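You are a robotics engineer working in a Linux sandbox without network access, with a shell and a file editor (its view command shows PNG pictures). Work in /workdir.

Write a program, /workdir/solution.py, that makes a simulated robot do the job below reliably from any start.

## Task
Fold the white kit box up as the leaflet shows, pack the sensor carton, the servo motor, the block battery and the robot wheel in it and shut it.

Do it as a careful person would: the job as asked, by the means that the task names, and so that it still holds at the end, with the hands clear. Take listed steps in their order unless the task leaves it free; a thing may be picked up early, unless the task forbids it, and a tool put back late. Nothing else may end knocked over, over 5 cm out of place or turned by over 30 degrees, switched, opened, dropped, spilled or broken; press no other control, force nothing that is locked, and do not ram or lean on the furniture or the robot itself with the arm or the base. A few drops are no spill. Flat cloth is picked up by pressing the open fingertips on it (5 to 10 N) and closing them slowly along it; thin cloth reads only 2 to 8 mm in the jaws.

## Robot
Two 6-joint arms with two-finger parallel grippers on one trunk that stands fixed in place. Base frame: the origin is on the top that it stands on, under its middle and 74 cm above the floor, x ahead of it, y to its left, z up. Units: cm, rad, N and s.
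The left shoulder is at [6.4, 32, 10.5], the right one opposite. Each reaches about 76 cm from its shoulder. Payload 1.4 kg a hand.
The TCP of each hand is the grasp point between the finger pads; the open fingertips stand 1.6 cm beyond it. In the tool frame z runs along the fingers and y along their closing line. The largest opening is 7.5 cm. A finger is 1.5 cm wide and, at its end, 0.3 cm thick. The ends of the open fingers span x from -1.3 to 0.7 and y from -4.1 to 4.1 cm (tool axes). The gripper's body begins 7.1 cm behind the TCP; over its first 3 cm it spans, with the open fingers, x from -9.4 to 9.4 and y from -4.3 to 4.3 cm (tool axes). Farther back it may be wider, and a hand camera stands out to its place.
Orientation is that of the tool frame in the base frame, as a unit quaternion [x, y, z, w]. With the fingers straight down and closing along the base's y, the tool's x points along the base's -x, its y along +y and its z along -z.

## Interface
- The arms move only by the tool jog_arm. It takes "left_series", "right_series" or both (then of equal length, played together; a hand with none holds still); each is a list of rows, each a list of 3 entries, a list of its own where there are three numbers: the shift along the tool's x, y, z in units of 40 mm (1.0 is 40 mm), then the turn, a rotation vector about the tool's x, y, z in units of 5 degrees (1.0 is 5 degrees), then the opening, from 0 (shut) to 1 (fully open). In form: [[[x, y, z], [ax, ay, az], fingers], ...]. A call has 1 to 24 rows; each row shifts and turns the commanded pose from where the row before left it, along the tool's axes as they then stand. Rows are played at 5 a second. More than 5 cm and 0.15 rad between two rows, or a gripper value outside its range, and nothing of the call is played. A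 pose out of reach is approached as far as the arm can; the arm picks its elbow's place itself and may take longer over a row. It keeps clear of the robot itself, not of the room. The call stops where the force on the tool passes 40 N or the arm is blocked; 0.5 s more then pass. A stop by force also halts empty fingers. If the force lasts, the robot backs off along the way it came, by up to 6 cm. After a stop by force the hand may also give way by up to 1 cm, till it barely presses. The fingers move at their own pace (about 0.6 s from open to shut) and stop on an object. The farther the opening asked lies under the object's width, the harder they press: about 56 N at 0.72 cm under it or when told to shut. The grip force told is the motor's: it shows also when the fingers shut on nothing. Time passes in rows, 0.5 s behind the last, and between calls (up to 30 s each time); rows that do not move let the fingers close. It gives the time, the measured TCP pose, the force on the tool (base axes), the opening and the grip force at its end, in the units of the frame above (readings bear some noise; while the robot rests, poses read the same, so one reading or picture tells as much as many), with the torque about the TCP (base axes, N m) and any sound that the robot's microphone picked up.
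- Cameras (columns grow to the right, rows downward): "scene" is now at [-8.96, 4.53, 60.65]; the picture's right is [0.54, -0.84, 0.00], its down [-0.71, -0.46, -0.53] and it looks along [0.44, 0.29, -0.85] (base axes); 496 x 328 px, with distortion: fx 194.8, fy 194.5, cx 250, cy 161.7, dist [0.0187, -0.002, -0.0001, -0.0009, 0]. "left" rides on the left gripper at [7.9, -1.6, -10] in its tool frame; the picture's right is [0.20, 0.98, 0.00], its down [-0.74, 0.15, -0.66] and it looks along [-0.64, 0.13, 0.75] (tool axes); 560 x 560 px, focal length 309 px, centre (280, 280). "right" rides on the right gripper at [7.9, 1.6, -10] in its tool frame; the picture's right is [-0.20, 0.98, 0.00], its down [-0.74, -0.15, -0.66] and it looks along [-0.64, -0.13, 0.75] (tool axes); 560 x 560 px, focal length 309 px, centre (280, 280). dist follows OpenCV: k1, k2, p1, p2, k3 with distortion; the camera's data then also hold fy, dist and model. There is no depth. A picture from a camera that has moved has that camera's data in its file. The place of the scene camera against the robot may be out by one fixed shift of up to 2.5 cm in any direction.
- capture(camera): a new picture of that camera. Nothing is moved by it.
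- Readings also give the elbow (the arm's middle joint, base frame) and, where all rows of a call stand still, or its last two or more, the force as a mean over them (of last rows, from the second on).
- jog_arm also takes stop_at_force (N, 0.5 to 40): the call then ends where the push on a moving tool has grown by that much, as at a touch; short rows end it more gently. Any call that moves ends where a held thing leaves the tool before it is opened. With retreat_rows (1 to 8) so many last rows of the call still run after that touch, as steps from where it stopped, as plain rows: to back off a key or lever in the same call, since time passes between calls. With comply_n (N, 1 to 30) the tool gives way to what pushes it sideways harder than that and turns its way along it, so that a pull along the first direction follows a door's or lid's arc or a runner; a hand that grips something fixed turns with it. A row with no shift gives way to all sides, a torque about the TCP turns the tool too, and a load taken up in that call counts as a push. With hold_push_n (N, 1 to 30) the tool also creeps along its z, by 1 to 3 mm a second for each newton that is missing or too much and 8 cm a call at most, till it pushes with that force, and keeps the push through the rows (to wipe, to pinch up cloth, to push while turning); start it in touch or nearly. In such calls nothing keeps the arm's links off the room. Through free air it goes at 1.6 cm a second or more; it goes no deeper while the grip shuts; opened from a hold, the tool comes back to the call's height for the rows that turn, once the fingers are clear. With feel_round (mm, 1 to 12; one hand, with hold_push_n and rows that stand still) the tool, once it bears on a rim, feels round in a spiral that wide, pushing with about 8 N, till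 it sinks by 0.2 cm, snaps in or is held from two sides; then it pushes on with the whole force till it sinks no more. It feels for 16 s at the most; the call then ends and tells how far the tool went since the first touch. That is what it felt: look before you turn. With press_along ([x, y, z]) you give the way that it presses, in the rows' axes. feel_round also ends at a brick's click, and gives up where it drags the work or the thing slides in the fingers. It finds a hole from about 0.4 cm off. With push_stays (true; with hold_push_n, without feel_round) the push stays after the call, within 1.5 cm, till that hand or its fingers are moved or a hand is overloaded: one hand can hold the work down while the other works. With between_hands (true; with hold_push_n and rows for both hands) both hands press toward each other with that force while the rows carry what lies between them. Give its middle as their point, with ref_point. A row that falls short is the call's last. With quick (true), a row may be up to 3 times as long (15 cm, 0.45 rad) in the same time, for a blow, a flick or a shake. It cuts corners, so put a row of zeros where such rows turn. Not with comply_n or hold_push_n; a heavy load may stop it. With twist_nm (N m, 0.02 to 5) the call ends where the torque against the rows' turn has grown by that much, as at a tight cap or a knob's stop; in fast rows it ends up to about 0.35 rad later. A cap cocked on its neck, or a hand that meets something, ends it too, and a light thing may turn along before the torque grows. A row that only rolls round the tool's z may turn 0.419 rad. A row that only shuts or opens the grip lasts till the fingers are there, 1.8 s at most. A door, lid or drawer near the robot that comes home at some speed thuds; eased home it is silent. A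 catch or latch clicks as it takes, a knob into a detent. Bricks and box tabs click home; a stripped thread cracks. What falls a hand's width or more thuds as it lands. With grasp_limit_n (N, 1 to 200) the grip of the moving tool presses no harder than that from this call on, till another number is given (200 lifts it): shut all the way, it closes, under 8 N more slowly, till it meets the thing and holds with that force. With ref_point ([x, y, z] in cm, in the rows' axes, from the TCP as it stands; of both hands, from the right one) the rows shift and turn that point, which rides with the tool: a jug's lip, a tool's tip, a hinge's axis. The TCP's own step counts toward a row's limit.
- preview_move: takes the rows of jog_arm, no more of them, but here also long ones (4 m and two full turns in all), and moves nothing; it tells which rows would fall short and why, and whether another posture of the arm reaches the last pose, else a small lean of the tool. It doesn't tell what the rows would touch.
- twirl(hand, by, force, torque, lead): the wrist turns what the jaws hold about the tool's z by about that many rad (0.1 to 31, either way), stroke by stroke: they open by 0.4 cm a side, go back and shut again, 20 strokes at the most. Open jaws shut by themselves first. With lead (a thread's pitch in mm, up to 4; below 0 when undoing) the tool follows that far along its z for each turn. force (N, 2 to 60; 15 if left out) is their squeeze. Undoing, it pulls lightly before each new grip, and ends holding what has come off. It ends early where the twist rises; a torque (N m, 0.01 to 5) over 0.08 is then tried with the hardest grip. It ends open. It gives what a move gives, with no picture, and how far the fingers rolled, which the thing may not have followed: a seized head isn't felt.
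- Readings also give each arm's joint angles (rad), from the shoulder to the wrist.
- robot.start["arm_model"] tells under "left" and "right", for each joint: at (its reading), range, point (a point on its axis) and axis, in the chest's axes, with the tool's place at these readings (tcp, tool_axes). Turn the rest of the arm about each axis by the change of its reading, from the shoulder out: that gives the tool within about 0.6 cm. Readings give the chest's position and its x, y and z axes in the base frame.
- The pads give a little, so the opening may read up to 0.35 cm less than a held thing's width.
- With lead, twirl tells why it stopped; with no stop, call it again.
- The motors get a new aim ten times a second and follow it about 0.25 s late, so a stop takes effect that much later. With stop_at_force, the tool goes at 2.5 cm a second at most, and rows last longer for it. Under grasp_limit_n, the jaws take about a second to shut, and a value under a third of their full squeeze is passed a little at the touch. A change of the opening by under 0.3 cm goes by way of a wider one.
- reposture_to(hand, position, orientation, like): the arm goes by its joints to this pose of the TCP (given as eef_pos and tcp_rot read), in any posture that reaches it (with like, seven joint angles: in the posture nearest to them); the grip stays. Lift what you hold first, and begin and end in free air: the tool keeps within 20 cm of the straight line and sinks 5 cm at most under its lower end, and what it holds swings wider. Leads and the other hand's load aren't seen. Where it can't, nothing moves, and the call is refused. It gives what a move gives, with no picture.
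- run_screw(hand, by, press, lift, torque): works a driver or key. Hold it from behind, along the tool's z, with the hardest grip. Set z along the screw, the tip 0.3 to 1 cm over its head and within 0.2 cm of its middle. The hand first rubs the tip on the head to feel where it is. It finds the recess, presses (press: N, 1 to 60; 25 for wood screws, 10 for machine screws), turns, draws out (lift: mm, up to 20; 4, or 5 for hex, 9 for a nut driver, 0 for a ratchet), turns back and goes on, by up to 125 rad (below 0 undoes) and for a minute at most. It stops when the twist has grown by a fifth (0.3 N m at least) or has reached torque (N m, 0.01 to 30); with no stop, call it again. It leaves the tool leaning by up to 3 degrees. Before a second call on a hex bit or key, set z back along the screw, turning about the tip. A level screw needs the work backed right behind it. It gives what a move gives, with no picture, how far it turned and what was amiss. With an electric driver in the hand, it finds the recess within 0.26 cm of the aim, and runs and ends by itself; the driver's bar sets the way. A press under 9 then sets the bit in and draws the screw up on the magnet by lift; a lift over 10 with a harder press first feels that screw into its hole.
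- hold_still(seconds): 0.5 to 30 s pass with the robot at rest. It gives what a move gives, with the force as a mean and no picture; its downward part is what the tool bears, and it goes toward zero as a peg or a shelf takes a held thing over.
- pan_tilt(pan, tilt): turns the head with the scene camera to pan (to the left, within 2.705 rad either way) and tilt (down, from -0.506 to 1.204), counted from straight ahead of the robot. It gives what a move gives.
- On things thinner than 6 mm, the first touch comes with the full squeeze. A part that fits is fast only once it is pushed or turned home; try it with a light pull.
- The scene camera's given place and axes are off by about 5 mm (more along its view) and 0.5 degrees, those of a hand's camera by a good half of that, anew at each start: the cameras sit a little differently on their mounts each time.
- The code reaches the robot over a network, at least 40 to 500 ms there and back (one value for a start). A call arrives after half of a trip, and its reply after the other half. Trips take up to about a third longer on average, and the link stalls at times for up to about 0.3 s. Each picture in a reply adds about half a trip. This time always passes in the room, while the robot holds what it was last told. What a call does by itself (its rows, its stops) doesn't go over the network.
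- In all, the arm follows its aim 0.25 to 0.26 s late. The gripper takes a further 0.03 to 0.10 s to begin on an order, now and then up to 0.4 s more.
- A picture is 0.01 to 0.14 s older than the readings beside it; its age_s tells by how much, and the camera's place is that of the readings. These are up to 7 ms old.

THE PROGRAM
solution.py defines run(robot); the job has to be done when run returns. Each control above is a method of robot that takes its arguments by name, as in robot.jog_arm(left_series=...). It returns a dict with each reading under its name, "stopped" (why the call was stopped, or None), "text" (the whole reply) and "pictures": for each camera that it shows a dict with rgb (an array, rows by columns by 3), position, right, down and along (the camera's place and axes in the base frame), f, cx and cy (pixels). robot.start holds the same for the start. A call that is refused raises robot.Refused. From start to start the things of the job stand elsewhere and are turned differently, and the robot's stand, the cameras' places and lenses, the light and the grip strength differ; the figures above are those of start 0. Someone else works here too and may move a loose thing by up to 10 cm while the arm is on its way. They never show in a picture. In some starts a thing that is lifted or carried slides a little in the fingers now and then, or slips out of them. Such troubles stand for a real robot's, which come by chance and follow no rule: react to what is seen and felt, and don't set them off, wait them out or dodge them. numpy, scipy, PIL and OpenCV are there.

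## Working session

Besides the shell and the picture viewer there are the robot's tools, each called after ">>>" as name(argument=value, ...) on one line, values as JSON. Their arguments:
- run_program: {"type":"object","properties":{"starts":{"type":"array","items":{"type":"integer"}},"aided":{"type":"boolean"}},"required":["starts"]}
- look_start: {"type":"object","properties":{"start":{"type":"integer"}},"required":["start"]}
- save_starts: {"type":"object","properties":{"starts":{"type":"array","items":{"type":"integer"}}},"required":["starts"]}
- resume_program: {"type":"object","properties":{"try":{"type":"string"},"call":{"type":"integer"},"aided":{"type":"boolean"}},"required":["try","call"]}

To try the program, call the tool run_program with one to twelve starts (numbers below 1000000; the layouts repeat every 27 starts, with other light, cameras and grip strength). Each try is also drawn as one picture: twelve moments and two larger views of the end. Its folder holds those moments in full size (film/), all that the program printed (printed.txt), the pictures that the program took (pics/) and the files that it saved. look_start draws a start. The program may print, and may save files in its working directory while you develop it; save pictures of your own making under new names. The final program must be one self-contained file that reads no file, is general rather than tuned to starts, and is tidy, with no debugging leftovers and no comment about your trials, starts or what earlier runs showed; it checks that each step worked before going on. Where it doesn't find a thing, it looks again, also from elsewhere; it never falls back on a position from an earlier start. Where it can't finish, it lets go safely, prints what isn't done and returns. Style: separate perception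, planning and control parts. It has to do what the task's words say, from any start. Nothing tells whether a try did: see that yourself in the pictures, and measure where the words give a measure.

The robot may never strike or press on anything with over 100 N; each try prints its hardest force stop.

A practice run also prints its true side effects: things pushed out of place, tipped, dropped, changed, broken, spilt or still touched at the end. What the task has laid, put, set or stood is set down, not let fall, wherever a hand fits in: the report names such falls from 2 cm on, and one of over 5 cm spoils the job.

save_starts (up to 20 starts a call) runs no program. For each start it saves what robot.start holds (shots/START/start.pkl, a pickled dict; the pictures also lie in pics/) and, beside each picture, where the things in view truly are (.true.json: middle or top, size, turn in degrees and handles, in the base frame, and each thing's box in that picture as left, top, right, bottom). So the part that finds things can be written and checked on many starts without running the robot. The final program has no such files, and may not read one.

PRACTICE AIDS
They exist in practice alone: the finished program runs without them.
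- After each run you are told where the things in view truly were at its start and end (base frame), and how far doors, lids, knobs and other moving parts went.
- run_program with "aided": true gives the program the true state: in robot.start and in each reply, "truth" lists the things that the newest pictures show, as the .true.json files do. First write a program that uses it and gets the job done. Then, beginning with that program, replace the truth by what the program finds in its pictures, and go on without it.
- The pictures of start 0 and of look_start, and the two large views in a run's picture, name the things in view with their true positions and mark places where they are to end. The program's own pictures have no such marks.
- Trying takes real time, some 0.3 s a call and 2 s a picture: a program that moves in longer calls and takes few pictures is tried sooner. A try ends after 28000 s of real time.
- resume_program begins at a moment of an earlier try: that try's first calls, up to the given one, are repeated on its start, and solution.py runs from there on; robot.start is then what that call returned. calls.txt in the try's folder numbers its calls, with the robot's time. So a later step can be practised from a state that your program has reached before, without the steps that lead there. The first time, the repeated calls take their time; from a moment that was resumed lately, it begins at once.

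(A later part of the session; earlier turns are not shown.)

>>> resume_program(try="034_start6", call=174, aided=true)

```text
start 6: the program crashed; ended at 479 s after 32 calls; force stops 0; side effects: kit box is still touched; kit box inner is still touched; picture: runs/035_start6/film.png
truly, at the start (base frame, cm): white kit box middle [25.6, -11.7, 0.2], turned 101.0 degrees; sensor carton middle [29.9, 18.9, 1.3], turned -109.0 degrees; white kit box inside top [25.5, -11.7, 0.3], turned 101.0 degrees; servo motor middle [21.8, 22.3, 1.4], turned -118.0 degrees; block battery middle [25.2, 30.4, 1.3], turned -107.0 degrees; robot wheel middle [33.1, 27.1, 1.3], turned -113.0 degrees; white kit box left front ear middle [36.8, -20.2, 0.2], turned to -0.0 degrees (shut 90.0, open 0.0); kit tray middle [27.5, 24.6, 0.6], turned -113.0 degrees; white kit box left side middle [27.7, -22.0, 0.2], turned to -0.0 degrees (shut 90.0, open 0.0); white kit box front wall middle [34.5, -9.9, 0.2], turned to -0.0 degrees (shut 90.0, open 0.0); white kit box wall top middle [37.1, -9.4, 0.2], turned to -0.0 degrees (shut 90.0, open 0.0); white kit box inner wall middle [39.7, -8.9, 0.2], turned to 0.0 degrees (shut 90.0, open 0.0); white kit box left back ear middle [18.9, -23.8, 0.2], turned to 0.0 degrees (shut 90.0, open 0.0); white kit box back wall middle [16.8, -13.5, 0.2], turned to -0.0 degrees (shut 90.0, open 0.0); white kit box right front ear middle [32.6, 0.4, 0.2], turned to -0.0 degrees (shut 90.0, open 0.0); white kit box left lid wing middle [10.1, -24.5, 0.2], turned to 0.0 degrees (shut 90.0, open 0.0)
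truly, at the end (base frame, cm): white kit box middle [26.6, -6.2, 0.1], turned 170.0 degrees; sensor carton middle [29.9, 18.9, 1.3], turned -109.0 degrees; white kit box inside top [26.6, -6.4, 0.3], turned 170.0 degrees; servo motor middle [21.8, 22.3, 1.4], turned -118.0 degrees; block battery middle [25.2, 30.4, 1.3], turned -107.0 degrees; robot wheel middle [33.1, 27.1, 1.3], turned -113.0 degrees; white kit box inner wall middle [27.7, -0.2, 6.9], turned to 60.6 degrees (shut 90.0, open 0.0); white kit box wall top middle [28.0, 1.5, 5.1], turned to 3.1 degrees (shut 90.0, open 0.0); white kit box back wall middle [25.0, -15.1, 0.2], turned to 0.3 degrees (shut 90.0, open 0.0); white kit box right back ear middle [19.8, -11.4, 2.8], turned to 90.4 degrees (shut 90.0, open 0.0); white kit box left back ear middle [31.2, -13.5, 2.8], turned to 90.0 degrees (shut 90.0, open 0.0); white kit box front wall middle [27.9, 0.9, 2.5], turned to 76.7 degrees (shut 90.0, open 0.0); white kit box right front ear middle [22.3, 1.0, 2.8], turned to 90.3 degrees (shut 90.0, open 0.0); white kit box left front ear middle [33.2, -1.0, 2.8], turned to 90.2 degrees (shut 90.0, open 0.0); white kit box right side middle [18.3, -4.7, 2.5], turned to 83.2 degrees (shut 90.0, open 0.0); white kit box left side middle [34.9, -7.7, 2.5], turned to 83.0 degrees (shut 90.0, open 0.0)
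truly, parts that move: white kit box left front ear turns from 90 (shut) to 0 (open) degrees: -0 at the start, -0.7 to 172 on the way, 90.2 at the end; white kit box left side turns from 90 (shut) to 0 (open) degrees: -0 at the start, -0 to 89.1 on the way, 83 at the end; white kit box front wall turns from 90 (shut) to 0 (open) degrees: -0 at the start, -0.2 to 92.9 on the way, 76.7 at the end; white kit box wall top turns from 90 (shut) to 0 (open) degrees: -0 at the start, -0 to 12 on the way, 3.1 at the end; white kit box inner wall turns from 90 (shut) to 0 (open) degrees: 0 at the start, 0 to 94.5 on the way, 60.6 at the end; white kit box left back ear turns from 90 (shut) to 0 (open) degrees: 0 at the start, -0.6 to 172 on the way, 90 at the end; white kit box back wall turns from 90 (shut) to 0 (open) degrees: -0 at the start, -0.7 to 0.3 on the way, 0.3 at the end; white kit box right front ear turns from 90 (shut) to 0 (open) degrees: -0 at the start, -0.7 to 172 on the way, 90.3 at the end
goal [26.   -6.   80.01] 1.2 4 t418 IW=21 S+=75 fe+=90 be+=91 S-=72 be-=90 box [24.8, -0.8, 0.2] -101.0 t0
ready   t435 [1.3 l S+ -1 0] fe-=90 box [25.0, -0.9, 0.2] -101.0 t0
gripped t436 [1.2 8.3 2.4] F[ 0. -0. -0.] w1.64 S+=77 box [25.1, -0.7, 0.2] -101.0 t0
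  look l False (109, 212) S+75~1(83)
slid    t444 [1.  8.3 6.7] F[-0.  0.  3.] w3.52 S+=83 box [26.5, -6.3, 0.2] 170.0 t0
== roll 
ready   t463 [1.9 l -1 0 28 0] hold [-4.  0.] lean 30  box [26.6, -6.2, 0.1] 170.0 t0
step    t464 [13.8  1.   3.7] F[-1.  0.  3.] w0.00 FW=11 WT=8 IW=39
step    t466 [11.5  1.   6.1] F[-3.  0.  1.] w0.00 FW=31 WT=11 IW=43
step    t468 [8.7 1.1 7.3] F[-3.  1. -2.] w0.00 FW=57 IW=40
step    t469 [5.1 1.1 7.8] F[-2.  0. -1.] w0.00 FW=87 WT=6 IW=32
step    t471 [4.8 0.9 6.4] F[-0.  0. -4.] w4.34 FW=90 WT=12 IW=49 S-=73 fe-=96
step    t472 [4.5 1.1 4.8] F[ -3.  -0. -12.] w4.44 FW=92 IW=69 fe+=107 S-=76 fe-=102
step    t474 [4.4 1.1 4.6] F[ -3.   0. -20.] w4.11 WT=8 IW=80 S+=82 fe+=115 S-=78
step    t476 [4.8 1.1 4.7] F[ -0.   0. -16.] w2.99 WT=4 IW=92 fe+=108 S-=80
bent    t476 [4.8 1.1 4.7] F[ -0.   0. -16.] w2.99 
shut    t477 [5.1 1.  4.7] F[  0.  -1. -14.] w2.57 IW=94 fe+=104
  look l False (16, 83) FW90~3(77) WT90~3(3) IW90~3(61) S-72~1(83) fe-90~1(101)
left    t479 [6.9 1.3 7.6] F[0. 0. 1.] w3.04 FW=77 IW=61 S+=83 fe+=90 S-=83
Traceback (most recent call last):
  File "solution.py", line 1673, in run
    try: main(Dev(rec))
         ~~~~^^^^^^^^^^
  File "solution.py", line 1737, in main
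    for g in GROUPS[3:]: group(d,g)
                         ~~~~~^^^^^
  File "solution.py", line 1723, in group
    d.make_room(T); do(d,steps.pop(0))
                    ~~^^^^^^^^^^^^^^^^
  File "solution.py", line 1710, in do
    try: once(d,k,n)
         ~~~~^^^^^^^
  File "solution.py", line 1700, in once
    if k=='roll': d.STEP=5; d.roll_front()
                            ~~~~~~~~~~~~^^
  File "solution.py", line 1536, in roll_front
    hand, (arc, shut, leave) = self.begin(FrontRoll(self.angles))
                               ~~~~~~~~~~^^^^^^^^^^^^^^^^^^^^^^^^
  File "solution.py", line 1447, in begin
    raise Failed('the hands do not reach it')
<run_path>.Failed: the hands do not reach it
```

```bash
cd /workdir && G=xxx T=150 ./last.sh | grep -v '^  File\|^    ' | head -120
```

```text
00:20:46
runs/035_start6
goal [26.   -6.   80.01] 1.2 4 t418 IW=21 S+=75 fe+=90 be+=91 S-=72 be-=90 box [24.8, -0.8, 0.2] -101.0 t0
ready   t435 [1.3 l S+ -1 0] fe-=90 box [25.0, -0.9, 0.2] -101.0 t0
gripped t436 [1.2 8.3 2.4] F[ 0. -0. -0.] w1.64 S+=77 box [25.1, -0.7, 0.2] -101.0 t0
  look l False (109, 212) S+75~1(83)
slid    t444 [1.  8.3 6.7] F[-0.  0.  3.] w3.52 S+=83 box [26.5, -6.3, 0.2] 170.0 t0
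== roll 
ready   t463 [1.9 l -1 0 28 0] hold [-4.  0.] lean 30  box [26.6, -6.2, 0.1] 170.0 t0
step    t464 [13.8  1.   3.7] F[-1.  0.  3.] w0.00 FW=11 WT=8 IW=39
step    t466 [11.5  1.   6.1] F[-3.  0.  1.] w0.00 FW=31 WT=11 IW=43
step    t468 [8.7 1.1 7.3] F[-3.  1. -2.] w0.00 FW=57 IW=40
step    t469 [5.1 1.1 7.8] F[-2.  0. -1.] w0.00 FW=87 WT=6 IW=32
step    t471 [4.8 0.9 6.4] F[-0.  0. -4.] w4.34 FW=90 WT=12 IW=49 S-=73 fe-=96
step    t472 [4.5 1.1 4.8] F[ -3.  -0. -12.] w4.44 FW=92 IW=69 fe+=107 S-=76 fe-=102
step    t474 [4.4 1.1 4.6] F[ -3.   0. -20.] w4.11 WT=8 IW=80 S+=82 fe+=115 S-=78
step    t476 [4.8 1.1 4.7] F[ -0.   0. -16.] w2.99 WT=4 IW=92 fe+=108 S-=80
bent    t476 [4.8 1.1 4.7] F[ -0.   0. -16.] w2.99 
shut    t477 [5.1 1.  4.7] F[  0.  -1. -14.] w2.57 IW=94 fe+=104
  look l False (16, 83) FW90~3(77) WT90~3(3) IW90~3(61) S-72~1(83) fe-90~1(101)
left    t479 [6.9 1.3 7.6] F[0. 0. 1.] w3.04 FW=77 IW=61 S+=83 fe+=90 S-=83
Traceback (most recent call last):
<run_path>.Failed: the hands do not reach it
```

```bash
cd /workdir && python3 - <<'E'
s=open('src/e_job.py').read()
a=s.index("CAMERA_PLACE = {"); b=s.index("PARKED = ")
cam=s[a:b]; s=s[:a]+s[b:]
g=open('src/a_geometry.py').read()
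g=g.replace("TIP_Z = 1.6\n","TIP_Z = 1.6\n"+cam)
open('src/a_geometry.py','w').write(g)
s=s.replace("""    # --- moving ---
""","""    def survey(self, hand, hinges=()):
        \"\"\"Looks at the box from where these hinges, and its place, show best.\"\"\"
        q = self.planner.viewpoint(hand, hinges, self.arms.goal[hand], self.balls(OTHER[hand]))
        if q is not None:
            self.go_to(hand, q, 0.0)
        return self.look(hand)

    # --- moving ---
""")
s=s.replace("""            self.estimate.expect(name, angle, spread)
        self.look(hand)
""","""            self.estimate.expect(name, angle, spread)
        self.survey(hand, expected)
""")
s=s.replace("""        self.estimate.box_may_have_moved(0.6, 0.04)
        self.look(hand)
        self.note('slid', hand)
""","""        self.estimate.box_may_have_moved(0.6, 0.04)
        self.estimate.expect(self.choice[2][0], 88, 4)
        self.survey(hand)
        self.note('slid', hand)

    def square(self, name):
        hand, (grip, _, leave) = self.begin(Slide(self.angles, np.zeros((1, 3)), [name]))
        self.follow(hand, grip * 3, 40)
        self.note('gripped', hand)
        self.end(hand, leave, {name: (89, 4)})
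""")
s=s.replace("def fold_ear(self, name, end=170)","def fold_ear(self, name, end=162)")
open('src/e_job.py','w').write(s)

s=open('src/c_shapes.py').read()
s=s.replace("""    def __init__(self, angles, poses):
        super().__init__(angles)
        self.poses, self.still = poses, {}
        walls = [name for name in (('side', 1), ('side', -1), 'front wall') if angles[name] > 60]
""","""    def __init__(self, angles, poses, walls=(*WALLS, 'front wall')):
        super().__init__(angles)
        self.poses, self.still = poses, {}
        walls = [name for name in walls if angles[name] > 60]
""")
s=s.replace("def __init__(self, angles, name, end=170):","def __init__(self, angles, name, end=162):")
s=s.replace("np.linspace(start, 84, int(abs(84 - start) / 5) + 2)]","np.linspace(start, 84, int(abs(84 - start) / 5) + 2)]")
open('src/c_shapes.py','w').write(s)

s=open('src/b_track.py').read()
s=s.replace("""    def pixels(self, local):""","""    @classmethod
    def planned(cls, hand, p, R):
        \"\"\"What a hand's camera would take with the TCP at this pose.\"\"\"
        right, down, along = (R @ CAMERA_AXES[hand]).T
        return cls(dict(rgb=np.empty((560, 560, 0)), position=p + R @ CAMERA_PLACE[hand], right=right, down=down, along=along, f=309, cx=280, cy=280))

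    def pixels(self, local):""")
s=s.replace("""    def fit_box(self, view, hand, q):
        \"\"\"Fits the box in a corrected picture and, if it matches, takes in what that tells.\"\"\"
        H = self.observation(hand, q, view.position)
        hinges = [name for name in HINGES if self.angle_spread[name] > 0]
        prior = np.diag(np.r_[self.PICTURE_SPREAD, [self.angle_spread[name] for name in hinges]] ** 2)
        prior[:6, :6] += H @ self.covariance @ H.T
""","""    def prior(self, view, hand, q):
        \"\"\"The hinges that may have turned, and how unsure they and the camera's pose against the box are.\"\"\"
        H = self.observation(hand, q, view.position)
        hinges = [name for name in HINGES if self.angle_spread[name] > 0]
        prior = np.diag(np.r_[self.PICTURE_SPREAD, [self.angle_spread[name] for name in hinges]] ** 2)
        prior[:6, :6] += H @ self.covariance @ H.T
        return H, hinges, prior

    def doubt_after(self, view, hand, q, wanted):
        \"\"\"How unsure the wanted hinges would be after this view, and how many points of edges it would show.\"\"\"
        _, hinges, prior = self.prior(view, hand, q)
        eye = (view.position - self.origin) @ self.heading
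        edges = Edges(view, eye, self.heading.T @ view.axes, self.angles)
        J = np.einsum('ni,nik->nk', edges.normals, edges.shifts(eye, hinges)) * np.where(edges.darkens, 0.3, 0.1)[:, None]
        spread = np.sqrt(np.diag(np.linalg.inv(J.T @ J + np.linalg.inv(prior))))[6:]
        return sum(spread[hinges.index(name)] for name in wanted), edges.darkens.sum()

    def fit_box(self, view, hand, q):
        \"\"\"Fits the box in a corrected picture and, if it matches, takes in what that tells.\"\"\"
        H, hinges, prior = self.prior(view, hand, q)
""")
open('src/b_track.py','w').write(s)

s=open('src/c_zplanner.py').read()
s=s.replace("""    def worth_at(self, pose, tasks):""","""    def outlooks(self, hand, focus, distances, other, count=3000):
        \"\"\"Random free postures in which a hand's camera has this point in view above the fingers.\"\"\"
        rng = np.random.default_rng(self.rng.integers(1 << 30))
        R = turn(Z, rng.uniform(0, 2 * np.pi, count)) @ turn(Y, rng.uniform(0, 1, count) + np.pi) @ turn(Z, rng.uniform(0, 2 * np.pi, count))
        ray = unit(np.c_[rng.uniform(-0.45, 0.45, count), rng.uniform(-0.55, -0.3, count), np.ones(count)]) @ CAMERA_AXES[hand].T
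        p = focus - np.einsum('nij,nj->ni', R, CAMERA_PLACE[hand] + rng.uniform(*distances, (count, 1)) * ray)
        q = self.estimate.joints_for(hand, p, R)
        steep = np.einsum('nj,nj->n', R[:, 2], ray) < -0.65
        ok = np.flatnonzero((inverse(hand, p, R)[1] > 0.05) & (np.minimum(q - JOINT_MIN, JOINT_MAX - q).min(1) > 0.1) & steep)
        ok = ok[self.room.clearance(hand, q[ok], 4.0, other, raised_panels([self.estimate.angles])) > 2.5]
        return q[ok], p[ok], R[ok]

    def viewpoint(self, hand, hinges, now, other):
        \"\"\"A posture, not far from the present one, from which the box and these hinges show well.\"\"\"
        placed, estimate = fold(self.estimate.angles), self.estimate
        focus = np.mean([PANELS[name].outline.mean(0) @ placed[name][0][:, :2].T + placed[name][1] for name in hinges] or [-3 * X], 0)
        q, p, R = self.outlooks(hand, estimate.origin + estimate.heading @ (0.75 * focus), (22, 30), other)
        effort = np.linalg.norm((q - now) * [1.5, 1.5, 1.2, 1, 1, 0.5], axis=1)
        costs = {}
        for i in np.argsort(effort)[:120:4]:
            view = View.planned(hand, p[i], R[i])
            hide_own_hand(view, p[i], R[i], 0.0)
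            view.hide_balls(*other)
            doubt, points = estimate.doubt_after(view, hand, q[i], hinges)
            costs[i] = doubt + 300 / (points + 1) + effort[i] / 4
        return q[min(costs, key=costs.get)] if costs else None

    def worth_at(self, pose, tasks):""")
s=s.replace("self.estimate, self.room = estimate, room\n\n    def reach","self.estimate, self.room, self.rng = estimate, room, np.random.default_rng(0)\n\n    def reach")
open('src/c_zplanner.py','w').write(s)

s=open('exp/c2.py').read()
s=s.replace("145 if n in WALLS","163 if n in WALLS").replace("{n:88 if n in WALLS else 100}","{n:93 if n in WALLS else 100}")
s=s.replace("    if k=='roll': return","    if k=='sq': return Slide(A,np.zeros((1,3)),[n]),{n:90}\n    if k=='roll': return")
s=s.replace("    if k=='roll': d.STEP","    if k=='sq' and d.angles[n]<88: d.square(n)\n    if k=='roll': d.STEP").replace("'ear':lambda:A[n]>70,","'ear':lambda:A[n]>70,'sq':lambda:A[n]>86,")
s=s.replace("GROUPS=[[('over',('side',1)),('lift','inner wall')],","GROUPS=[[('lift',('side',1)),('over',('side',1)),('lift',('side',-1)),('over',('side',-1))],[('lift','inner wall')],").replace("[('roll',None)],","[('sq',('side',1)),('sq',('side',-1)),('roll',None)],")
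s=s.replace("if k=='over': d.STEP=7;","if k=='over': d.STEP=0 if n in WALLS else 7;")
open('exp/c2.py','w').write(s)
E
grep -n "cal" exp/c1.py | head -5
cat > exp/t.py <<'E'
SIM=dict(box=(25.6,-11.7,101),catch=True)
def main(d):
    if not d.sim:
        for h in HANDS: d.park(h)
        for h in HANDS: d.calibrate(h); d.park(h)
        d.mark('cal')
    for g in GROUPS[:5] if d.sim else GROUPS: group(d,g)
E
cat exp/c2.py exp/t.py > /tmp/x.py; time python3 mim/go.py /tmp/x.py | cut -c1-150 | grep -v "^step\|^touch\|^held"
```

```text
--- {} None
== lift S+
ready   t6 [1.4 r 1 0 0] 
lifted  t13 [0.2 9.7 1.6] F[  1.  -4. -24.] w5.15 [ 0.2 12.   2.8] [0.2 7.5 0.4] g9 S+=6
left    t17 [ 1.   8.  10.2] F[-0. -0. -1.] w-0.12 
ready   t21 [1.5 r 1 0 0] 
lifted  t28 [0.3 9.8 1.4] F[  1.  -3. -24.] w5.23 [ 0.3 12.2  2.5] [0.3 7.5 0.4] g2 S+=32
left    t32 [-1.1  6.  10.6] F[ 0. -2.  3.] w-0.12 S+=10
== over S+
ready   t41 [2.6 l 0 28 0] hold [0. 0.] lean 15 
bent    t46 [-0.9  5.7  2.8] F[ -1. -11. -17.] w-0.12 S+=135 fe+=-4 be+=-3
left    t52 [ 4.2 10.8 14.2] F[ 0.  0. -0.] w-0.12 S+=80 fe+=-0 be+=-0
== lift S-
ready   t60 [1.5 r -1 0 0] 
lifted  t67 [-0.  -9.6  1.6] F[  1.   2. -26.] w5.15 [-0.  -7.4  0.4] [ -0.  -11.9   2.9] g9 S-=9
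left    t71 [ -0.2 -11.   14.1] F[-0. -1. -2.] w-0.12 
ready   t75 [1.5 r -1 0 0] 
lifted  t82 [ 0.  -9.8  1.4] F[  0.   1. -27.] w5.23 [ 0.  -7.4  0.4] [  0.  -12.3   2.3] g1 S-=37
left    t85 [  3.6 -11.6  13.2] F[-0.  1.  1.] w-0.12 S-=13
== over S-
ready   t99 [2.6 r 180 28 0] hold [0. 0.] lean 30 
bent    t104 [-1.  -5.8  2.6] F[  0.  14. -24.] w-0.12 S-=136 fe-=-5 be-=-4
left    t110 [ -3.1 -10.1   9.3] F[-0. -1.  2.] w-0.12 S-=80 fe-=-0 be-=-0
goal [ 34.    -4.   150.01] 1.5 1 t110 
ready   t121 [1.3 r S+ 1 0] 
gripped t122 [-0.9  7.7  2.1] F[-0.  0. -1.] w0.14 S+=89 S-=77 box [ 0.2 -0.4  0.1] [-0. -0. -0.]
slid    t136 [-5.4  6.6 16.2] F[-0.  0.  2.] w-0.12 S+=80 S-=75
== lift IW
ready   t141 [1.2 r 1 0 1.6] 
lifted  t149 [13.1  1.5  1.9] F[ -5.  -0. -25.] w4.86 [15.   1.6  3.4] [11.1  1.5  0.4] g11 
left    t153 [10.5  2.  11.2] F[-0.  0. -1.] w-0.12 
ready   t157 [1.2 r 1 0 1.6] 
lifted  t165 [13.1  1.6  1.9] F[ -5.  -0. -25.] w4.84 [15.   1.6  3.3] [11.2  1.6  0.4] g11 
left    t169 [0.8 5.4 8.8] F[-1. -0. -1.] w-0.12 
ready   t172 [1.2 r 1 0 1.6] 
lifted  t180 [13.2  1.6  1.9] F[ -5.  -0. -25.] w4.84 [15.1  1.6  3.4] [11.2  1.6  0.4] g11 
left    t185 [13.3 -3.7 13.1] F[-0.  0.  1.] w-0.12 Traceback (most recent call last):
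  File "/tmp/mimsrc.py", line 1786, in group
    d.make_room(T); do(d,steps.pop(0))
                    ~~^^^^^^^^^^^^^^^^
  File "/tmp/mimsrc.py", line 1779, in do
    else: d.mark('fail'); raise Failed(str(step))
                          ^^^^^^^^^^^^^^^^^^^^^^^
Failed: ('lift', 'inner wall')

real	1m11.019s
user	1m4.516s
sys	0m1.189s
```

```bash
cd /workdir && sed -n 8,26p mim/sim.py | cut -c1-260; sed -n 33,50p mim/sim.py | cut -c1-300; grep -h "^bent.*S[+-]=1[3-9]\|^held.*S[+-]=1[3-9]" runs/0[123]*/printed.txt | cut -c1-150 | tail -20
```

```text
for nm,s in (('right',1),('left',-1)):
    f=(lambda p:p) if s>0 else flip
    PAN[nm+' side']=('bottom',(0,8.15*s),(s,0),f([(6.33,8.15),(6.33,12.84),(-6.33,12.84),(-6.33,8.15)]),12.7)
    PAN[nm+' front ear']=(nm+' side',(6.33,10*s),(0,-1),f([(6.33,8.47),(12.24,8.47),(12.24,11.62),(10.25,12.64),(6.33,12.64)]),4.2)
    PAN[nm+' back ear']=(nm+' side',(-6.33,10*s),(0,1),f([(-6.33,12.65),(-9.78,12.65),(-11.78,11.62),(-11.78,8.48),(-6.33,8.48)]),4.2)
    PAN[nm+' lid wing']=('lid',(-17,7.72*s),(s,0),f([(-12.1,7.72),(-12.2,8.45),(-12.75,9.25),(-13.6,10.0),(-14.8,10.8),(-16.35,11.55),(-21.45,11.53),(-22.85,7.72)]),10.7)
PAN['front wall']=('bottom',(6.66,0),(0,-1),mirror([(11.35,8.27),(7.2,8.27),(6.66,8.15)]),16.3)
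PAN['wall top']=('front wall',(11.35,0),(0,-1),mirror([(12.03,7.85),(11.35,7.88)]),15.7)
PAN['inner wall']=('wall top',(12.03,0),(0,-1),mirror([(16.4,7.55),(12.03,7.85)]),15.7)
PAN['back wall']=('bottom',(-6.66,0),(0,1),mirror([(-6.66,8.14),(-11.38,8.14)]),16.3)
PAN['lid']=('back wall',(-11.38,0),(0,1),mirror([(-11.38,7.72),(-23.63,7.72)]),15.4)
PAN['lid flap']=('lid',(-23.63,0),(0,1),mirror([(-23.63,7.17),(-27.48,6.08)]),14.3)
ITEMS={'sensor carton':((5.4,3.6,1.8),.02,'1 .5 .1 1'),'servo motor':((5.4,4.1,2.0),.055,'.1 .2 .9 1'),'block battery':((4.6,2.6,1.7),.045,'.8 .1 .1 1'),'robot wheel':((4.8,4.8,1.8),.02,'.9 .8 .1 1')}
FSEC=[(1.6,-.5,0,.22),(-1.45,-3.8,.0,.62),(-3.3,-6.3,.1,1.45),(-4.4,-9.2,.2,1.9),(-5.2,-9.4,.3,2.4),(-7.1,-9.4,.4,2.7)]
S_=lambda v:' '.join('%.6g'%x for x in np.ravel(v))
def Q_(R): return S_(np.roll(Rot.from_matrix(R).as_quat(),1))
class Refused(Exception): pass
class Sim:
    Refused=Refused
            if n=='inner wall':
                for k in (1,-1): g+=f'<geom name="tab{k}" class="card" type="box" size=".0016 .016 .0015" pos="{(16.56-12.03)/100} {k*.0447} 0" contype="0" conaffinity="4"/>'
            kids=''.join(panel(k,o) for k in PAN if PAN[k][0]==n)
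            if par is None: return f'<body name="{n}" pos="{box[0]/100} {box[1]/100} .0015" quat="{Q_(rz(np.radians(box[2]-90)))}"><freejoint name="box"/>{g}{kids}</body>'
            return f'<body name="{n}" pos="{S_((o-org)/100)}"><joint name="{n}" axis="{ax[0]} {ax[1]} 0" stiffness="{kc*max(L,Lmin)}" damping="{1.5e-4*L}" armature="1e-4" frictionloss="{1.3e-3*L}" solreffriction=".004 1" solimpfriction=".999 .9999 .001" range="-1.6 3.1"/>{g}{kids}</body>'
        def arm(h):
            k=-SIDE[h]; kp=[80,80,80,11,11,11]; kd=[5,5,5,1.5,1.5,1.5]; fr=np.array([.45,.85,.85,.11,.11,.09])*fric*rng.uniform(.8,1.2,6)
            J=lambda i,ax:f'<joint name="{h}{i}" axis="{ax}" damping="{kd[i]}" armature="{.03 if i<3 else .003}" frictionloss="{fr[i]}" solreffriction=".004 1" solimpfriction=".999 .9999 .001"/>'
            for i in range(6): act.append(f'<position name="{h}{i}" joint="{h}{i}" kp="{kp[i]}"/>')
            fing=''
            for y in (1,-1):
                gs=''.join(f'<geom name="{h} finger{y} {i}" class="fing" type="mesh" mesh="{mesh(f"{h}f{y}{i}",[(x,y*t,z) for z,xb,y0,y1 in (a,b) for x in (.7,xb) for t in (y0,y1)])}"/>' for i,(a,b) in enumerate(zip(FSEC,FSEC[1:])))
                fing+=f'<body name="{h}f{y}" gravcomp="1"><inertial pos="0 0 -.04" mass=".06" diaginertia="1e-4 1e-4 1e-4"/><joint name="{h}g{y}" type="slide" axis="0 {y} 0" damping="150" armature="1" range="0 .0378"/>{gs}</body>'
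            eq.append(f'<joint joint1="{h}g1" joint2="{h}g-1" solref=".004 1" solimp=".99 .999 .001"/>')
            act.append(f'<position name="{h}g" joint="{h}g1" kp="31000" forcerange="-112 112"/>')
            G=lambda n,t,**a:f'<geom name="{h} {n}" class="arm" type="{t}" '+' '.join(f'{x}="{y}"' for x,y in a.items())+'/>'
            return f'''<body pos=".06 {.3*SIDE[h]} .105" gravcomp="1">{J(0,f'0 0 {k}')}{G('base','cylinder',size='.045 .04',pos='0 0 -.01',mass=.5,contype=0,conaffinity=0)}
            <body pos=".02 0 0" gravcomp="1">{J(1,'0 1 0')}{G('upper','capsule',size=.033,fromto='0 0 0 0 0 .264',mass=1.2)}
bent    t175 [-0.4  5.4  2.6] F[-1. -6. -8.] w0.00 S+=138 fe+=-6 be+=-6 box [25.7, -12.0, 0.1] 101.0 t0
bent    t118 [-0.4  5.3  2.6] F[-1. -5. -8.] w0.00 S+=138 fe+=-6 be+=-6 box [25.8, -12.3, 0.1] 101.0 t0
bent    t119 [-0.6  5.4  2.7] F[-0. -5. -8.] w0.00 S+=137 fe+=-4 be+=-4 box [25.7, -11.8, 0.1] 102.0 t0
bent    t152 [-0.5 -5.6  2.5] F[ -0.   7. -11.] w0.01 S-=138 fe-=-6 be-=-6 box [25.7, -11.8, 0.1] 101.0 t0
held    t167 [-0.5 -5.4  2.4] F[ -1.   7. -10.] w0.01 S-=140 fe-=-13 be-=-12 box [25.6, -11.7, 0.1] 101.0 t0
bent    t186 [-0.4  4.7  3.1] F[-0. -5. -8.] w0.03 S+=139 fe+=-8 be+=-8
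bent    t204 [-0.4  4.8  3.1] F[-1. -5. -8.] w0.03 S+=138 fe+=-6 be+=-6
held    t219 [-0.4  4.8  3. ] F[-0. -4. -8.] w0.03 S+=140 fe+=-11 be+=-11
```

```bash
cd /workdir && python3 - <<'E'
s=open('src/c_shapes.py').read()
s=s.replace("""        pinned, gripping = stop(seated, FULL_OPENING, self.PRESS, 0.15), stop(seated, spans[0], self.PRESS, 0.15, True)
        return [[ready.shifted(6 * Z), ready.shifted(0.6 * Z)], through([ready.shifted(0.6 * Z), ready, pinned]),
                [gripping.but(force=pinned.force + share * (gripping.force - pinned.force)) for share in (0.2, 0.4, 0.6, 0.8, 1)],
""","""        pinned, gripping = stop(seated, FULL_OPENING, self.PRESS - 2, 0.15), stop(seated, spans[0], self.PRESS, 0.15, True)
        braced = [pinned.but(force=pinned.force - push * self.out) for push in (0.7, 1.4, 2.1, 2.7)]
        return [[ready.shifted(6 * Z), ready.shifted(0.6 * Z)], through([ready.shifted(0.6 * Z), ready, pinned]) + braced, [gripping],
""")
s=s.replace("""        return [[from_above(ready, 7), ready], [at(start, gap=1.1)] + up + through(up[-1:] + over, 0.6), [shut] * 3, [free, free, from_above(free, 7)]]""",
"""        return [[from_above(ready, 7), ready], [at(start, gap=1.1)] + up + through(up[-1:] + over, 0.6), [shut] * 3,
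                through([shut, shut.but(force=-20 * Z), shut]), [free, free, from_above(free, 7)]]""")
open('src/c_shapes.py','w').write(s)
s=open('src/e_job.py').read()
s=s.replace("hand, (arc, shut, leave) = self.begin(FrontRoll","hand, (arc, shut, press, leave) = self.begin(FrontRoll")
s=s.replace("""        self.follow(hand, shut, 25)
        self.note('shut', hand)
""","""        self.follow(hand, shut, 40)
        self.note('shut', hand)
        self.follow(hand, press[:4])
        self.note('pressed', hand)
        self.follow(hand, press[4:])
""")
open('src/e_job.py','w').write(s)
s=open('exp/c2.py').read()
s=s.replace("163 if n in WALLS","145 if n in WALLS").replace("{n:93 if","{n:86 if").replace("('lid',),15)","('lid',),30 if n in WALLS else 12)").replace("'sq':lambda:A[n]>86","'sq':lambda:A[n]>80").replace("d.angles[n]<88","d.angles[n]<83")
open('exp/c2.py','w').write(s)
E
cat exp/c2.py exp/t.py > /tmp/x.py; time python3 mim/go.py /tmp/x.py | cut -c1-150 | grep -v "^step\|^touch\|^held\|^ready"
```

```text
--- {} None
== lift S+
lifted  t13 [0.2 9.6 1.6] F[  1.  -4. -24.] w5.15 [ 0.2 11.9  2.8] [0.2 7.3 0.4] g9 S+=4
left    t17 [ 0.9  8.1 10.2] F[-0. -0. -1.] w-0.12 
lifted  t27 [0.1 9.8 1.5] F[  1.  -4. -24.] w5.22 [ 0.1 12.1  2.7] [0.1 7.4 0.4] g2 S+=34
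left    t32 [-1.   6.  10.6] F[ 0. -1.  2.] w-0.12 S+=11
== over S+
bent    t47 [1.2 5.8 2.8] F[ 1. -7. -9.] w-0.12 S+=134 fe+=-3 be+=-2
left    t52 [ 9.5  8.9 14.7] F[-1.  0.  0.] w-0.12 S+=79 fe+=-0 be+=-0
== lift S-
lifted  t68 [ 0.  -9.6  1.6] F[  0.   2. -26.] w5.15 [ 0.  -7.3  0.4] [  0.  -11.9   2.8] g9 S-=6
left    t72 [ -0.3 -11.   14.1] F[-0. -1. -2.] w-0.12 
lifted  t82 [ 0.1 -9.8  1.5] F[  0.   1. -27.] w5.23 [ 0.1 -7.4  0.4] [  0.1 -12.2   2.5] g2 S-=34
left    t86 [ 4.6 -8.2 16.2] F[-1.  1.  3.] w-0.12 S-=12
== over S-
bent    t107 [-1.  -5.8  2.8] F[  0.   9. -14.] w-0.12 S-=134 fe-=-3 be-=-2
left    t113 [  2.4 -12.9  15.8] F[-1. -1.  3.] w-0.12 S-=79 fe-=-0 be-=-0
goal [ 34.    -4.   150.01] 1.5 1 t113 
gripped t126 [-0.9  7.8  2.1] F[-0.  0. -1.] w0.14 S+=89 S-=76 box [ 0.1 -0.4  0.1] [-0. -0. -1.]
slid    t141 [-5.4  6.6 16.2] F[-0.  0.  2.] w-0.12 S+=79 S-=73
== lift IW
lifted  t153 [13.2  1.6  1.9] F[ -5.  -0. -25.] w4.86 [15.1  1.6  3.4] [11.3  1.6  0.4] g11 
left    t157 [10.4  4.  12.3] F[-1. -0. -0.] w-0.12 
lifted  t170 [13.1  1.6  1.9] F[ -5.  -0. -25.] w4.85 [15.1  1.6  3.4] [11.2  1.6  0.4] g11 
left    t173 [0.7 5.4 8.8] F[-1. -0. -1.] w-0.12 
lifted  t185 [13.1  1.6  1.9] F[ -5.  -0. -25.] w4.84 [15.   1.6  3.4] [11.2  1.6  0.4] g11 
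left    t189 [ 8.9  2.4 10.8] F[-0. -1. -1.] w-0.12 Traceback (most recent call last):
  File "/tmp/mimsrc.py", line 1790, in group
    d.make_room(T); do(d,steps.pop(0))
                    ~~^^^^^^^^^^^^^^^^
  File "/tmp/mimsrc.py", line 1783, in do
    else: d.mark('fail'); raise Failed(str(step))
                          ^^^^^^^^^^^^^^^^^^^^^^^
Failed: ('lift', 'inner wall')

real	1m10.204s
user	1m5.619s
sys	0m1.017s
```

```bash
cd /workdir && ./mk.sh exp/c2.py exp/t.py
```

```text
(no output)
```

>>> run_program(starts=[6], aided=true)

```text
start 6: the program crashed; ended at 584 s after 268 calls; force stops 3, the hardest at 40 N; side effects: kit box is still touched; picture: runs/036_start6/film.png
truly, at the start (base frame, cm): white kit box middle [25.6, -11.7, 0.2], turned 101.0 degrees; sensor carton middle [29.9, 18.9, 1.3], turned -109.0 degrees; white kit box inside top [25.5, -11.7, 0.3], turned 101.0 degrees; servo motor middle [21.8, 22.3, 1.4], turned -118.0 degrees; block battery middle [25.2, 30.4, 1.3], turned -107.0 degrees; robot wheel middle [33.1, 27.1, 1.3], turned -113.0 degrees; white kit box left front ear middle [36.8, -20.2, 0.2], turned to -0.0 degrees (shut 90.0, open 0.0); kit tray middle [27.5, 24.6, 0.6], turned -113.0 degrees; white kit box left side middle [27.7, -22.0, 0.2], turned to -0.0 degrees (shut 90.0, open 0.0); white kit box front wall middle [34.5, -9.9, 0.2], turned to -0.0 degrees (shut 90.0, open 0.0); white kit box wall top middle [37.1, -9.4, 0.2], turned to -0.0 degrees (shut 90.0, open 0.0); white kit box inner wall middle [39.7, -8.9, 0.2], turned to 0.0 degrees (shut 90.0, open 0.0); white kit box left back ear middle [18.9, -23.8, 0.2], turned to 0.0 degrees (shut 90.0, open 0.0); white kit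 box back wall middle [16.8, -13.5, 0.2], turned to -0.0 degrees (shut 90.0, open 0.0); white kit box right front ear middle [32.6, 0.4, 0.2], turned to -0.0 degrees (shut 90.0, open 0.0); white kit box left lid wing middle [10.1, -24.5, 0.2], turned to 0.0 degrees (shut 90.0, open 0.0)
truly, at the end (base frame, cm): white kit box middle [26.2, -5.8, 0.1], turned 168.0 degrees; sensor carton middle [29.9, 18.9, 1.3], turned -109.0 degrees; white kit box inside top [26.2, -5.9, 0.3], turned 168.0 degrees; servo motor middle [21.8, 22.3, 1.4], turned -118.0 degrees; block battery middle [25.2, 30.4, 1.3], turned -107.0 degrees; robot wheel middle [33.1, 27.1, 1.3], turned -113.0 degrees; white kit box back wall middle [24.4, -14.6, 0.2], turned to 0.6 degrees (shut 90.0, open 0.0); white kit box right back ear middle [19.3, -10.8, 2.8], turned to 89.5 degrees (shut 90.0, open 0.0); white kit box left back ear middle [30.5, -13.1, 2.6], turned to 88.9 degrees (shut 90.0, open 0.0); white kit box right side middle [18.0, -4.1, 2.5], turned to 84.0 degrees (shut 90.0, open 0.0); white kit box left side middle [34.3, -7.4, 2.5], turned to 86.5 degrees (shut 90.0, open 0.0); white kit box right front ear middle [22.1, 1.6, 2.8], turned to 89.1 degrees (shut 90.0, open 0.0); white kit box lid middle [22.7, -22.9, 0.2], turned to -0.6 degrees (shut 90.0, open 0.0); white kit box left front ear middle [32.8, -0.4, 2.7], turned to 84.5 degrees (shut 90.0, open 0.0); white kit box front wall middle [27.8, 2.2, 2.0], turned to 51.6 degrees (shut 90.0, open 0.0); white kit box inner wall middle [27.7, 1.7, 5.6], turned to 70.2 degrees (shut 90.0, open 0.0)
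truly, parts that move: white kit box left front ear turns from 90 (shut) to 0 (open) degrees: -0 at the start, -23.6 to 159.2 on the way, 84.5 at the end; white kit box left side turns from 90 (shut) to 0 (open) degrees: -0 at the start, -0 to 144.5 on the way, 86.5 at the end; white kit box front wall turns from 90 (shut) to 0 (open) degrees: -0 at the start, -0.1 to 90.6 on the way, 51.6 at the end; white kit box wall top turns from 90 (shut) to 0 (open) degrees: -0 at the start, -0 to 58.1 on the way, 29.6 at the end; white kit box inner wall turns from 90 (shut) to 0 (open) degrees: 0 at the start, 0 to 126.6 on the way, 70.2 at the end; white kit box left back ear turns from 90 (shut) to 0 (open) degrees: 0 at the start, -23.6 to 172 on the way, 88.9 at the end; white kit box back wall turns from 90 (shut) to 0 (open) degrees: -0 at the start, -1.3 to 0.6 on the way, 0.6 at the end; white kit box right front ear turns from 90 (shut) to 0 (open) degrees: -0 at the start, -11.6 to 172 on the way, 89.1 at the end
3.2 2.8] F[-1.  0. -6.] w4.42 FW=87 IW=104 fe-=89
step    t574 [5.2 3.4 1.6] F[ 1.  0. -6.] w3.86 FW=90 WT=18 IW=117 box [26.1, -5.8, 0.1] 169.0 t0
step    t576 [5.8 3.3 0.7] F[ 1. -0.  4.] w2.51 WT=29 IW=127 S+=86 S-=86 box [26.2, -5.8, 0.1] 169.0 t0
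bent    t576 [5.8 3.3 0.7] F[ 1. -0.  4.] w2.51 
shut    t577 [6.5 3.1 0.8] F[ 1. -1.  4.] w1.15 WT=50 IW=124
pressed t579 [6.6 3.2 0.4] F[  1.  -1. -14.] w0.82 WT=58 IW=122
  look l True (96, 147) FW88~1(52) WT92~2(58) IW92~2(70) fe-80~1(84)
left    t584 [-0.4  4.9 15.2] F[ 1. -0.  2.] w0.01 FW=52 IW=70 S+=84 fe-=84 box [26.2, -5.8, 0.1] 168.0 t0
Traceback (most recent call last):
  File "solution.py", line 1738, in run
    try: main(Dev(rec))
         ~~~~^^^^^^^^^^
  File "solution.py", line 1809, in main
    for g in GROUPS[:5] if d.sim else GROUPS: group(d,g)
                                              ~~~~~^^^^^
  File "solution.py", line 1790, in group
    d.make_room(T); do(d,steps.pop(0))
                    ~~^^^^^^^^^^^^^^^^
  File "solution.py", line 1777, in do
    try: once(d,k,n)
         ~~~~^^^^^^^
  File "solution.py", line 1767, in once
    if k=='roll': d.STEP=5; d.roll_front()
                            ~~~~~~~~~~~~^^
  File "solution.py", line 1598, in roll_front
    hand, (arc, shut, press, leave) = self.begin(FrontRoll(self.angles))
                                      ~~~~~~~~~~^^^^^^^^^^^^^^^^^^^^^^^^
  File "solution.py", line 1500, in begin
    worth, choice = self.planner.choose(task)
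                    ~~~~~~~~~~~~~~~~~~~^^^^^^
  File "solution.py", line 1183, in choose
    ways = self.ways(task, hands)
  File "solution.py", line 1130, in ways
    paths = task.paths
            ^^^^^^^^^^
  File "solution.py", line 860, in paths
    return [(cost, option, [stop for leg in self.legs(*option) for stop in leg[:-1:3] + leg[-1:]]) for cost, option in self.options]
                                            ~~~~~~~~~^^^^^^^^^
  File "solution.py", line 1001, in legs
    shut = Stop([HALF_LENGTH - 0.36, *over[-1].place[1:]], axes(0), 0.0)
                                      ~~~~^^^^
IndexError: list index out of range
```

```bash
cd /workdir && G='^ready\|^touch\|^gripped' T=150 W=150 ./last.sh | grep -v '^  File\|^    ' | head -110
```

```text
00:46:59
runs/036_start6
seat [0.21 0.28 0.04]
seat [-0.06 -0.21  0.2 ]
== lift S+
BLOCKED stopped in row 1 (right hand): the force on the tool passed its limit 
rec     t71 [0.2 9.6 4.8] F[ 0. -1.  6.] w7.53  box [25.4, -11.8, 0.2] 102.0 t0
lifted  t84 [0.3 8.8 1.1] F[  0.  -3. -24.] w6.22 [ 0.3 11.6  2.5] [ 0.2  6.  -0.3] g12 S+=45
left    t88 [-2.1  6.7 13.2] F[-1. -4.  8.] w0.01 S+=18
== over S+
bent    t109 [0.5 5.3 2.7] F[ 1. -5. -7.] w0.01 S+=138 fe+=-7 be+=-7
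held    t139 [0.5 5.2 2.6] F[ 1. -5. -6.] w0.01 S+=140 fe+=-12 be+=-12
left    t144 [-2.9 12.5 16.2] F[-1.  1.  2.] w0.01 S+=84 fe+=-1 be+=-1
== lift S-
BLOCKED stopped in row 1 (right hand): the force on the tool passed its limit 
rec     t162 [ 0.2 -9.3  4.6] F[-0. -0.  8.] w7.49  box [25.5, -12.0, 0.2] 102.0 t0
lifted  t176 [ 0.4 -9.   1.3] F[  0.   1. -27.] w5.92 [ 0.4 -6.4 -0.1] [  0.4 -11.7   2.6] g13 S-=42 box [25.6, -12.4, 0.1] 102.0 t0
left    t180 [  5.5 -11.4  16.5] F[-3.  2.  6.] w0.02 S-=16 box [25.6, -12.4, 0.2] 102.0 t0
== over S-
bent    t204 [-0.1 -5.8  2.1] F[-1.  7. -9.] w0.02 S-=140 fe-=-9 be-=-9 box [25.6, -12.5, 0.1] 102.0 t0
held    t235 [-0.1 -5.7  1.9] F[-1.  5. -6.] w0.02 S-=144 fe-=-24 be-=-24 box [25.6, -12.4, 0.1] 101.0 t0
  look r True (113, 214) fe-0~0(-10) be-0~0(-10)
left    t241 [  2.5 -15.    7.6] F[-4. -4.  5.] w0.02 S-=86 fe-=-10 be-=-10 box [25.6, -12.4, 0.2] 101.0 t0
goal [ 34.    -4.   150.01] 1.3 1 t241 
slid    t275 [ 1.1  4.  15.4] F[2. 2. 3.] w0.00  box [34.4, -4.6, 0.2] -121.0 t0
== lift IW
BLOCKED stopped in row 1 (right hand): the force on the tool passed its limit 
rec     t288 [12.9  1.4  4.1] F[-0.  0.  9.] w7.48 
lifted  t302 [12.   1.5  1.6] F[ -2.   1. -28.] w5.74 [14.4  1.5  3.3] [ 9.7  1.5 -0.1] g10 WT=5 IW=55
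  look r True (341, 363) WT11~4(1) IW12~5(23)
left    t307 [12.5 -0.1  9.3] F[-0.  1.  8.] w0.00 WT=1 IW=23
goal [24. -6. 30.] 2.3 0 t307 
slid    t334 [-6.7  2.8  9.7] F[-0. -0.  5.] w0.01  box [24.7, -6.6, 0.2] 119.0 t0
== ear fe-
bent    t355 [ 3.5 -7.2  0.4] F[-2. -1.  4.] w0.01 S-=75 fe-=159 box [24.5, -7.1, 0.2] 117.0 t0
  look r True (184, 196) fe-93~1(81)
left    t362 [ 3.9 -7.2 12.3] F[-1. -2.  6.] w0.01 fe-=81
== ear fe+
bent    t392 [2.4 7.4 0.4] F[-1.  2.  1.] w0.01 S+=72 fe+=172
left    t398 [ 7.2  5.7 12.2] F[-0.  1.  3.] w0.01 fe+=90
goal [ 24.     0.   170.01] 2.3 0 t398 
slid    t432 [ 1.3  4.9 11. ] F[0. 0. 5.] w0.02 S-=86 box [24.8, -0.6, 0.2] -101.0 t0
== ear be-
bent    t451 [-1.9 -7.5  0.3] F[ 0. -2.  4.] w0.01 S-=79 be-=172
left    t457 [-4.6 -7.5 14. ] F[ 1. -0.  4.] w0.01 be-=89
== ear be+
bent    t482 [-2.4  7.1  0.4] F[-0.  2.  4.] w0.02 S+=77 be+=172 box [25.3, -0.1, 0.2] -102.0 t0
left    t488 [ 0.1  7.9 14.1] F[-0.  1.  5.] w0.02 be+=90
== sq S+
left    t509 [-6.1  3.6 16.8] F[ 0. -1.  2.] w0.00 S+=84
== sq S-
left    t522 [ 6.5 -4.7 16. ] F[1. 0. 4.] w0.00 S-=87
goal [26.   -6.   80.01] 1.1 4 t522 
slid    t544 [ 1.9  4.7 13.7] F[0. 1. 7.] w0.00  box [25.8, -6.3, 0.2] 169.0 t0
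== roll 
step    t564 [13.9  3.   3.6] F[-2.  0.  1.] w0.00 FW=10 WT=9 IW=44
step    t566 [11.5  3.   5.7] F[-3.  1.  0.] w0.00 FW=29 WT=11 IW=50
step    t568 [8.7 3.1 7.1] F[-4.  1. -3.] w0.00 FW=56 IW=47 S-=84 fe-=83
step    t569 [5.3 3.1 7.6] F[-3.  0. -3.] w0.00 FW=87 WT=6 IW=36 fe-=89
step    t571 [5.1 3.  6. ] F[-1.  0. -4.] w4.32 FW=90 WT=11 IW=53 fe-=91
step    t572 [5.2 3.2 2.8] F[-1.  0. -6.] w4.42 FW=87 IW=104 fe-=89
step    t574 [5.2 3.4 1.6] F[ 1.  0. -6.] w3.86 FW=90 WT=18 IW=117 box [26.1, -5.8, 0.1] 169.0 t0
step    t576 [5.8 3.3 0.7] F[ 1. -0.  4.] w2.51 WT=29 IW=127 S+=86 S-=86 box [26.2, -5.8, 0.1] 169.0 t0
bent    t576 [5.8 3.3 0.7] F[ 1. -0.  4.] w2.51 
shut    t577 [6.5 3.1 0.8] F[ 1. -1.  4.] w1.15 WT=50 IW=124
pressed t579 [6.6 3.2 0.4] F[  1.  -1. -14.] w0.82 WT=58 IW=122
  look l True (96, 147) FW88~1(52) WT92~2(58) IW92~2(70) fe-80~1(84)
left    t584 [-0.4  4.9 15.2] F[ 1. -0.  2.] w0.01 FW=52 IW=70 S+=84 fe-=84 box [26.2, -5.8, 0.1] 168.0 t0
Traceback (most recent call last):
IndexError: list index out of range
```

```bash
cd /workdir && python3 tools/calls.py 036 62 82; python3 tools/calls.py 036 154 160;python3 tools/calls.py 036 280 286; python3 tools/calls.py 036 294 299; python3 tools/resume.py 036 sqS-
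```

```text
29 62.1 jog_arm r x9 p[24.2 -2.8  7.9] F[-2.3 -2.9 -0.8] w7.49 g0 
31 63.9 jog_arm r x5 p[24.2 -2.7  2.7] F[0.7 1.2 1.4] w7.49 g0 
32 64.7 jog_arm r x1 p[24.2 -2.7  2.4] F[-1.4 -3.6 -1.1] w7.49 g0 
33 65.5 jog_arm r x1 p[24.1 -2.6  2.4] F[2.7 4.6 0.7] w7.49 g0 
34 68.3 jog_arm r x11 p[24.2 -2.6  1.5] F[-0.5 -2.5 27.2] w7.48 g0 
35 69.2 jog_arm r x1 p[23.9 -2.8  2.1] F[0.9 1.3 0.8] w7.03 g0 stopped in row 1 (right hand): the force on the tool passed 
36 70.6 jog_arm r x4 p[24.3 -2.9  6.5] F[-0.7 -1.6 -2.4] w7.53 g0 
38 72.4 jog_arm r x1 p[24.4 -2.8  7.3] F[-0.3 -1.1 -2.1] w7.53 g0 
40 74.2 jog_arm r x5 p[24.3 -2.7  2.1] F[ 1.3 -0.2  1.4] w7.53 g0 
41 75.0 jog_arm r x1 p[24.3 -2.9  2.2] F[-1.4 -2.9 -1.5] w7.53 g0 
42 75.8 jog_arm r x1 p[24.2 -2.7  2.3] F[-0.5 -0.3 -1. ] w7.53 g0 
43 76.5 jog_arm r x1 p[24.4 -2.8  2.3] F[ 1.   1.2 -0.3] w7.53 g0 
44 79.3 jog_arm r x11 p[24.3 -2.6  1.5] F[-1.6 -3.6 26.7] w7.46 g0 
45 80.1 jog_arm r x1 p[24.4 -2.8  1.5] F[-0.2  4.2 31. ] w7.11 g15 
66 154.3 jog_arm r x5 p[ 28.  -21.5   1.8] F[-0.6  0.2  4. ] w7.51 g0 
67 155.0 jog_arm r x1 p[ 28.  -21.5   1.8] F[ 3.6  1.4 -0.3] w7.52 g0 
68 155.8 jog_arm r x1 p[ 27.8 -21.5   1.9] F[ 0.  -0.2 -1.9] w7.52 g0 
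69 156.6 jog_arm r x1 p[ 27.9 -21.5   1.9] F[ 0.3  0.  -1.3] w7.52 g0 
70 159.4 jog_arm r x11 p[ 27.8 -21.7   1.3] F[-2.7  5.4 33.6] w7.44 g0 
116 280.3 jog_arm r x5 p[23.1  0.8  2.2] F[ 0.7 -2.8  6.6] w7.49 g0 
117 281.1 jog_arm r x1 p[23.1  0.8  2.3] F[0.9 0.1 0. ] w7.48 g0 
118 281.9 jog_arm r x1 p[23.1  0.8  2.3] F[-1.1 -4.4 -0.8] w7.48 g0 
119 282.6 jog_arm r x1 p[23.1  0.8  2.3] F[ 0.1 -2.5 -1.1] w7.48 g0 
120 285.4 jog_arm r x11 p[22.9  0.5  1.5] F[ 0.2 -0.5 33.9] w7.44 g0 
130 296.6 jog_arm r x11 p[22.7  0.3  1.5] F[ 0.6  0.  34.8] w7.39 g0 
131 297.9 jog_arm r x1 p[22.8  0.2  1.5] F[-2.4  3.2 35.1] w7.12 g16 
try 036_start6 call 233
```

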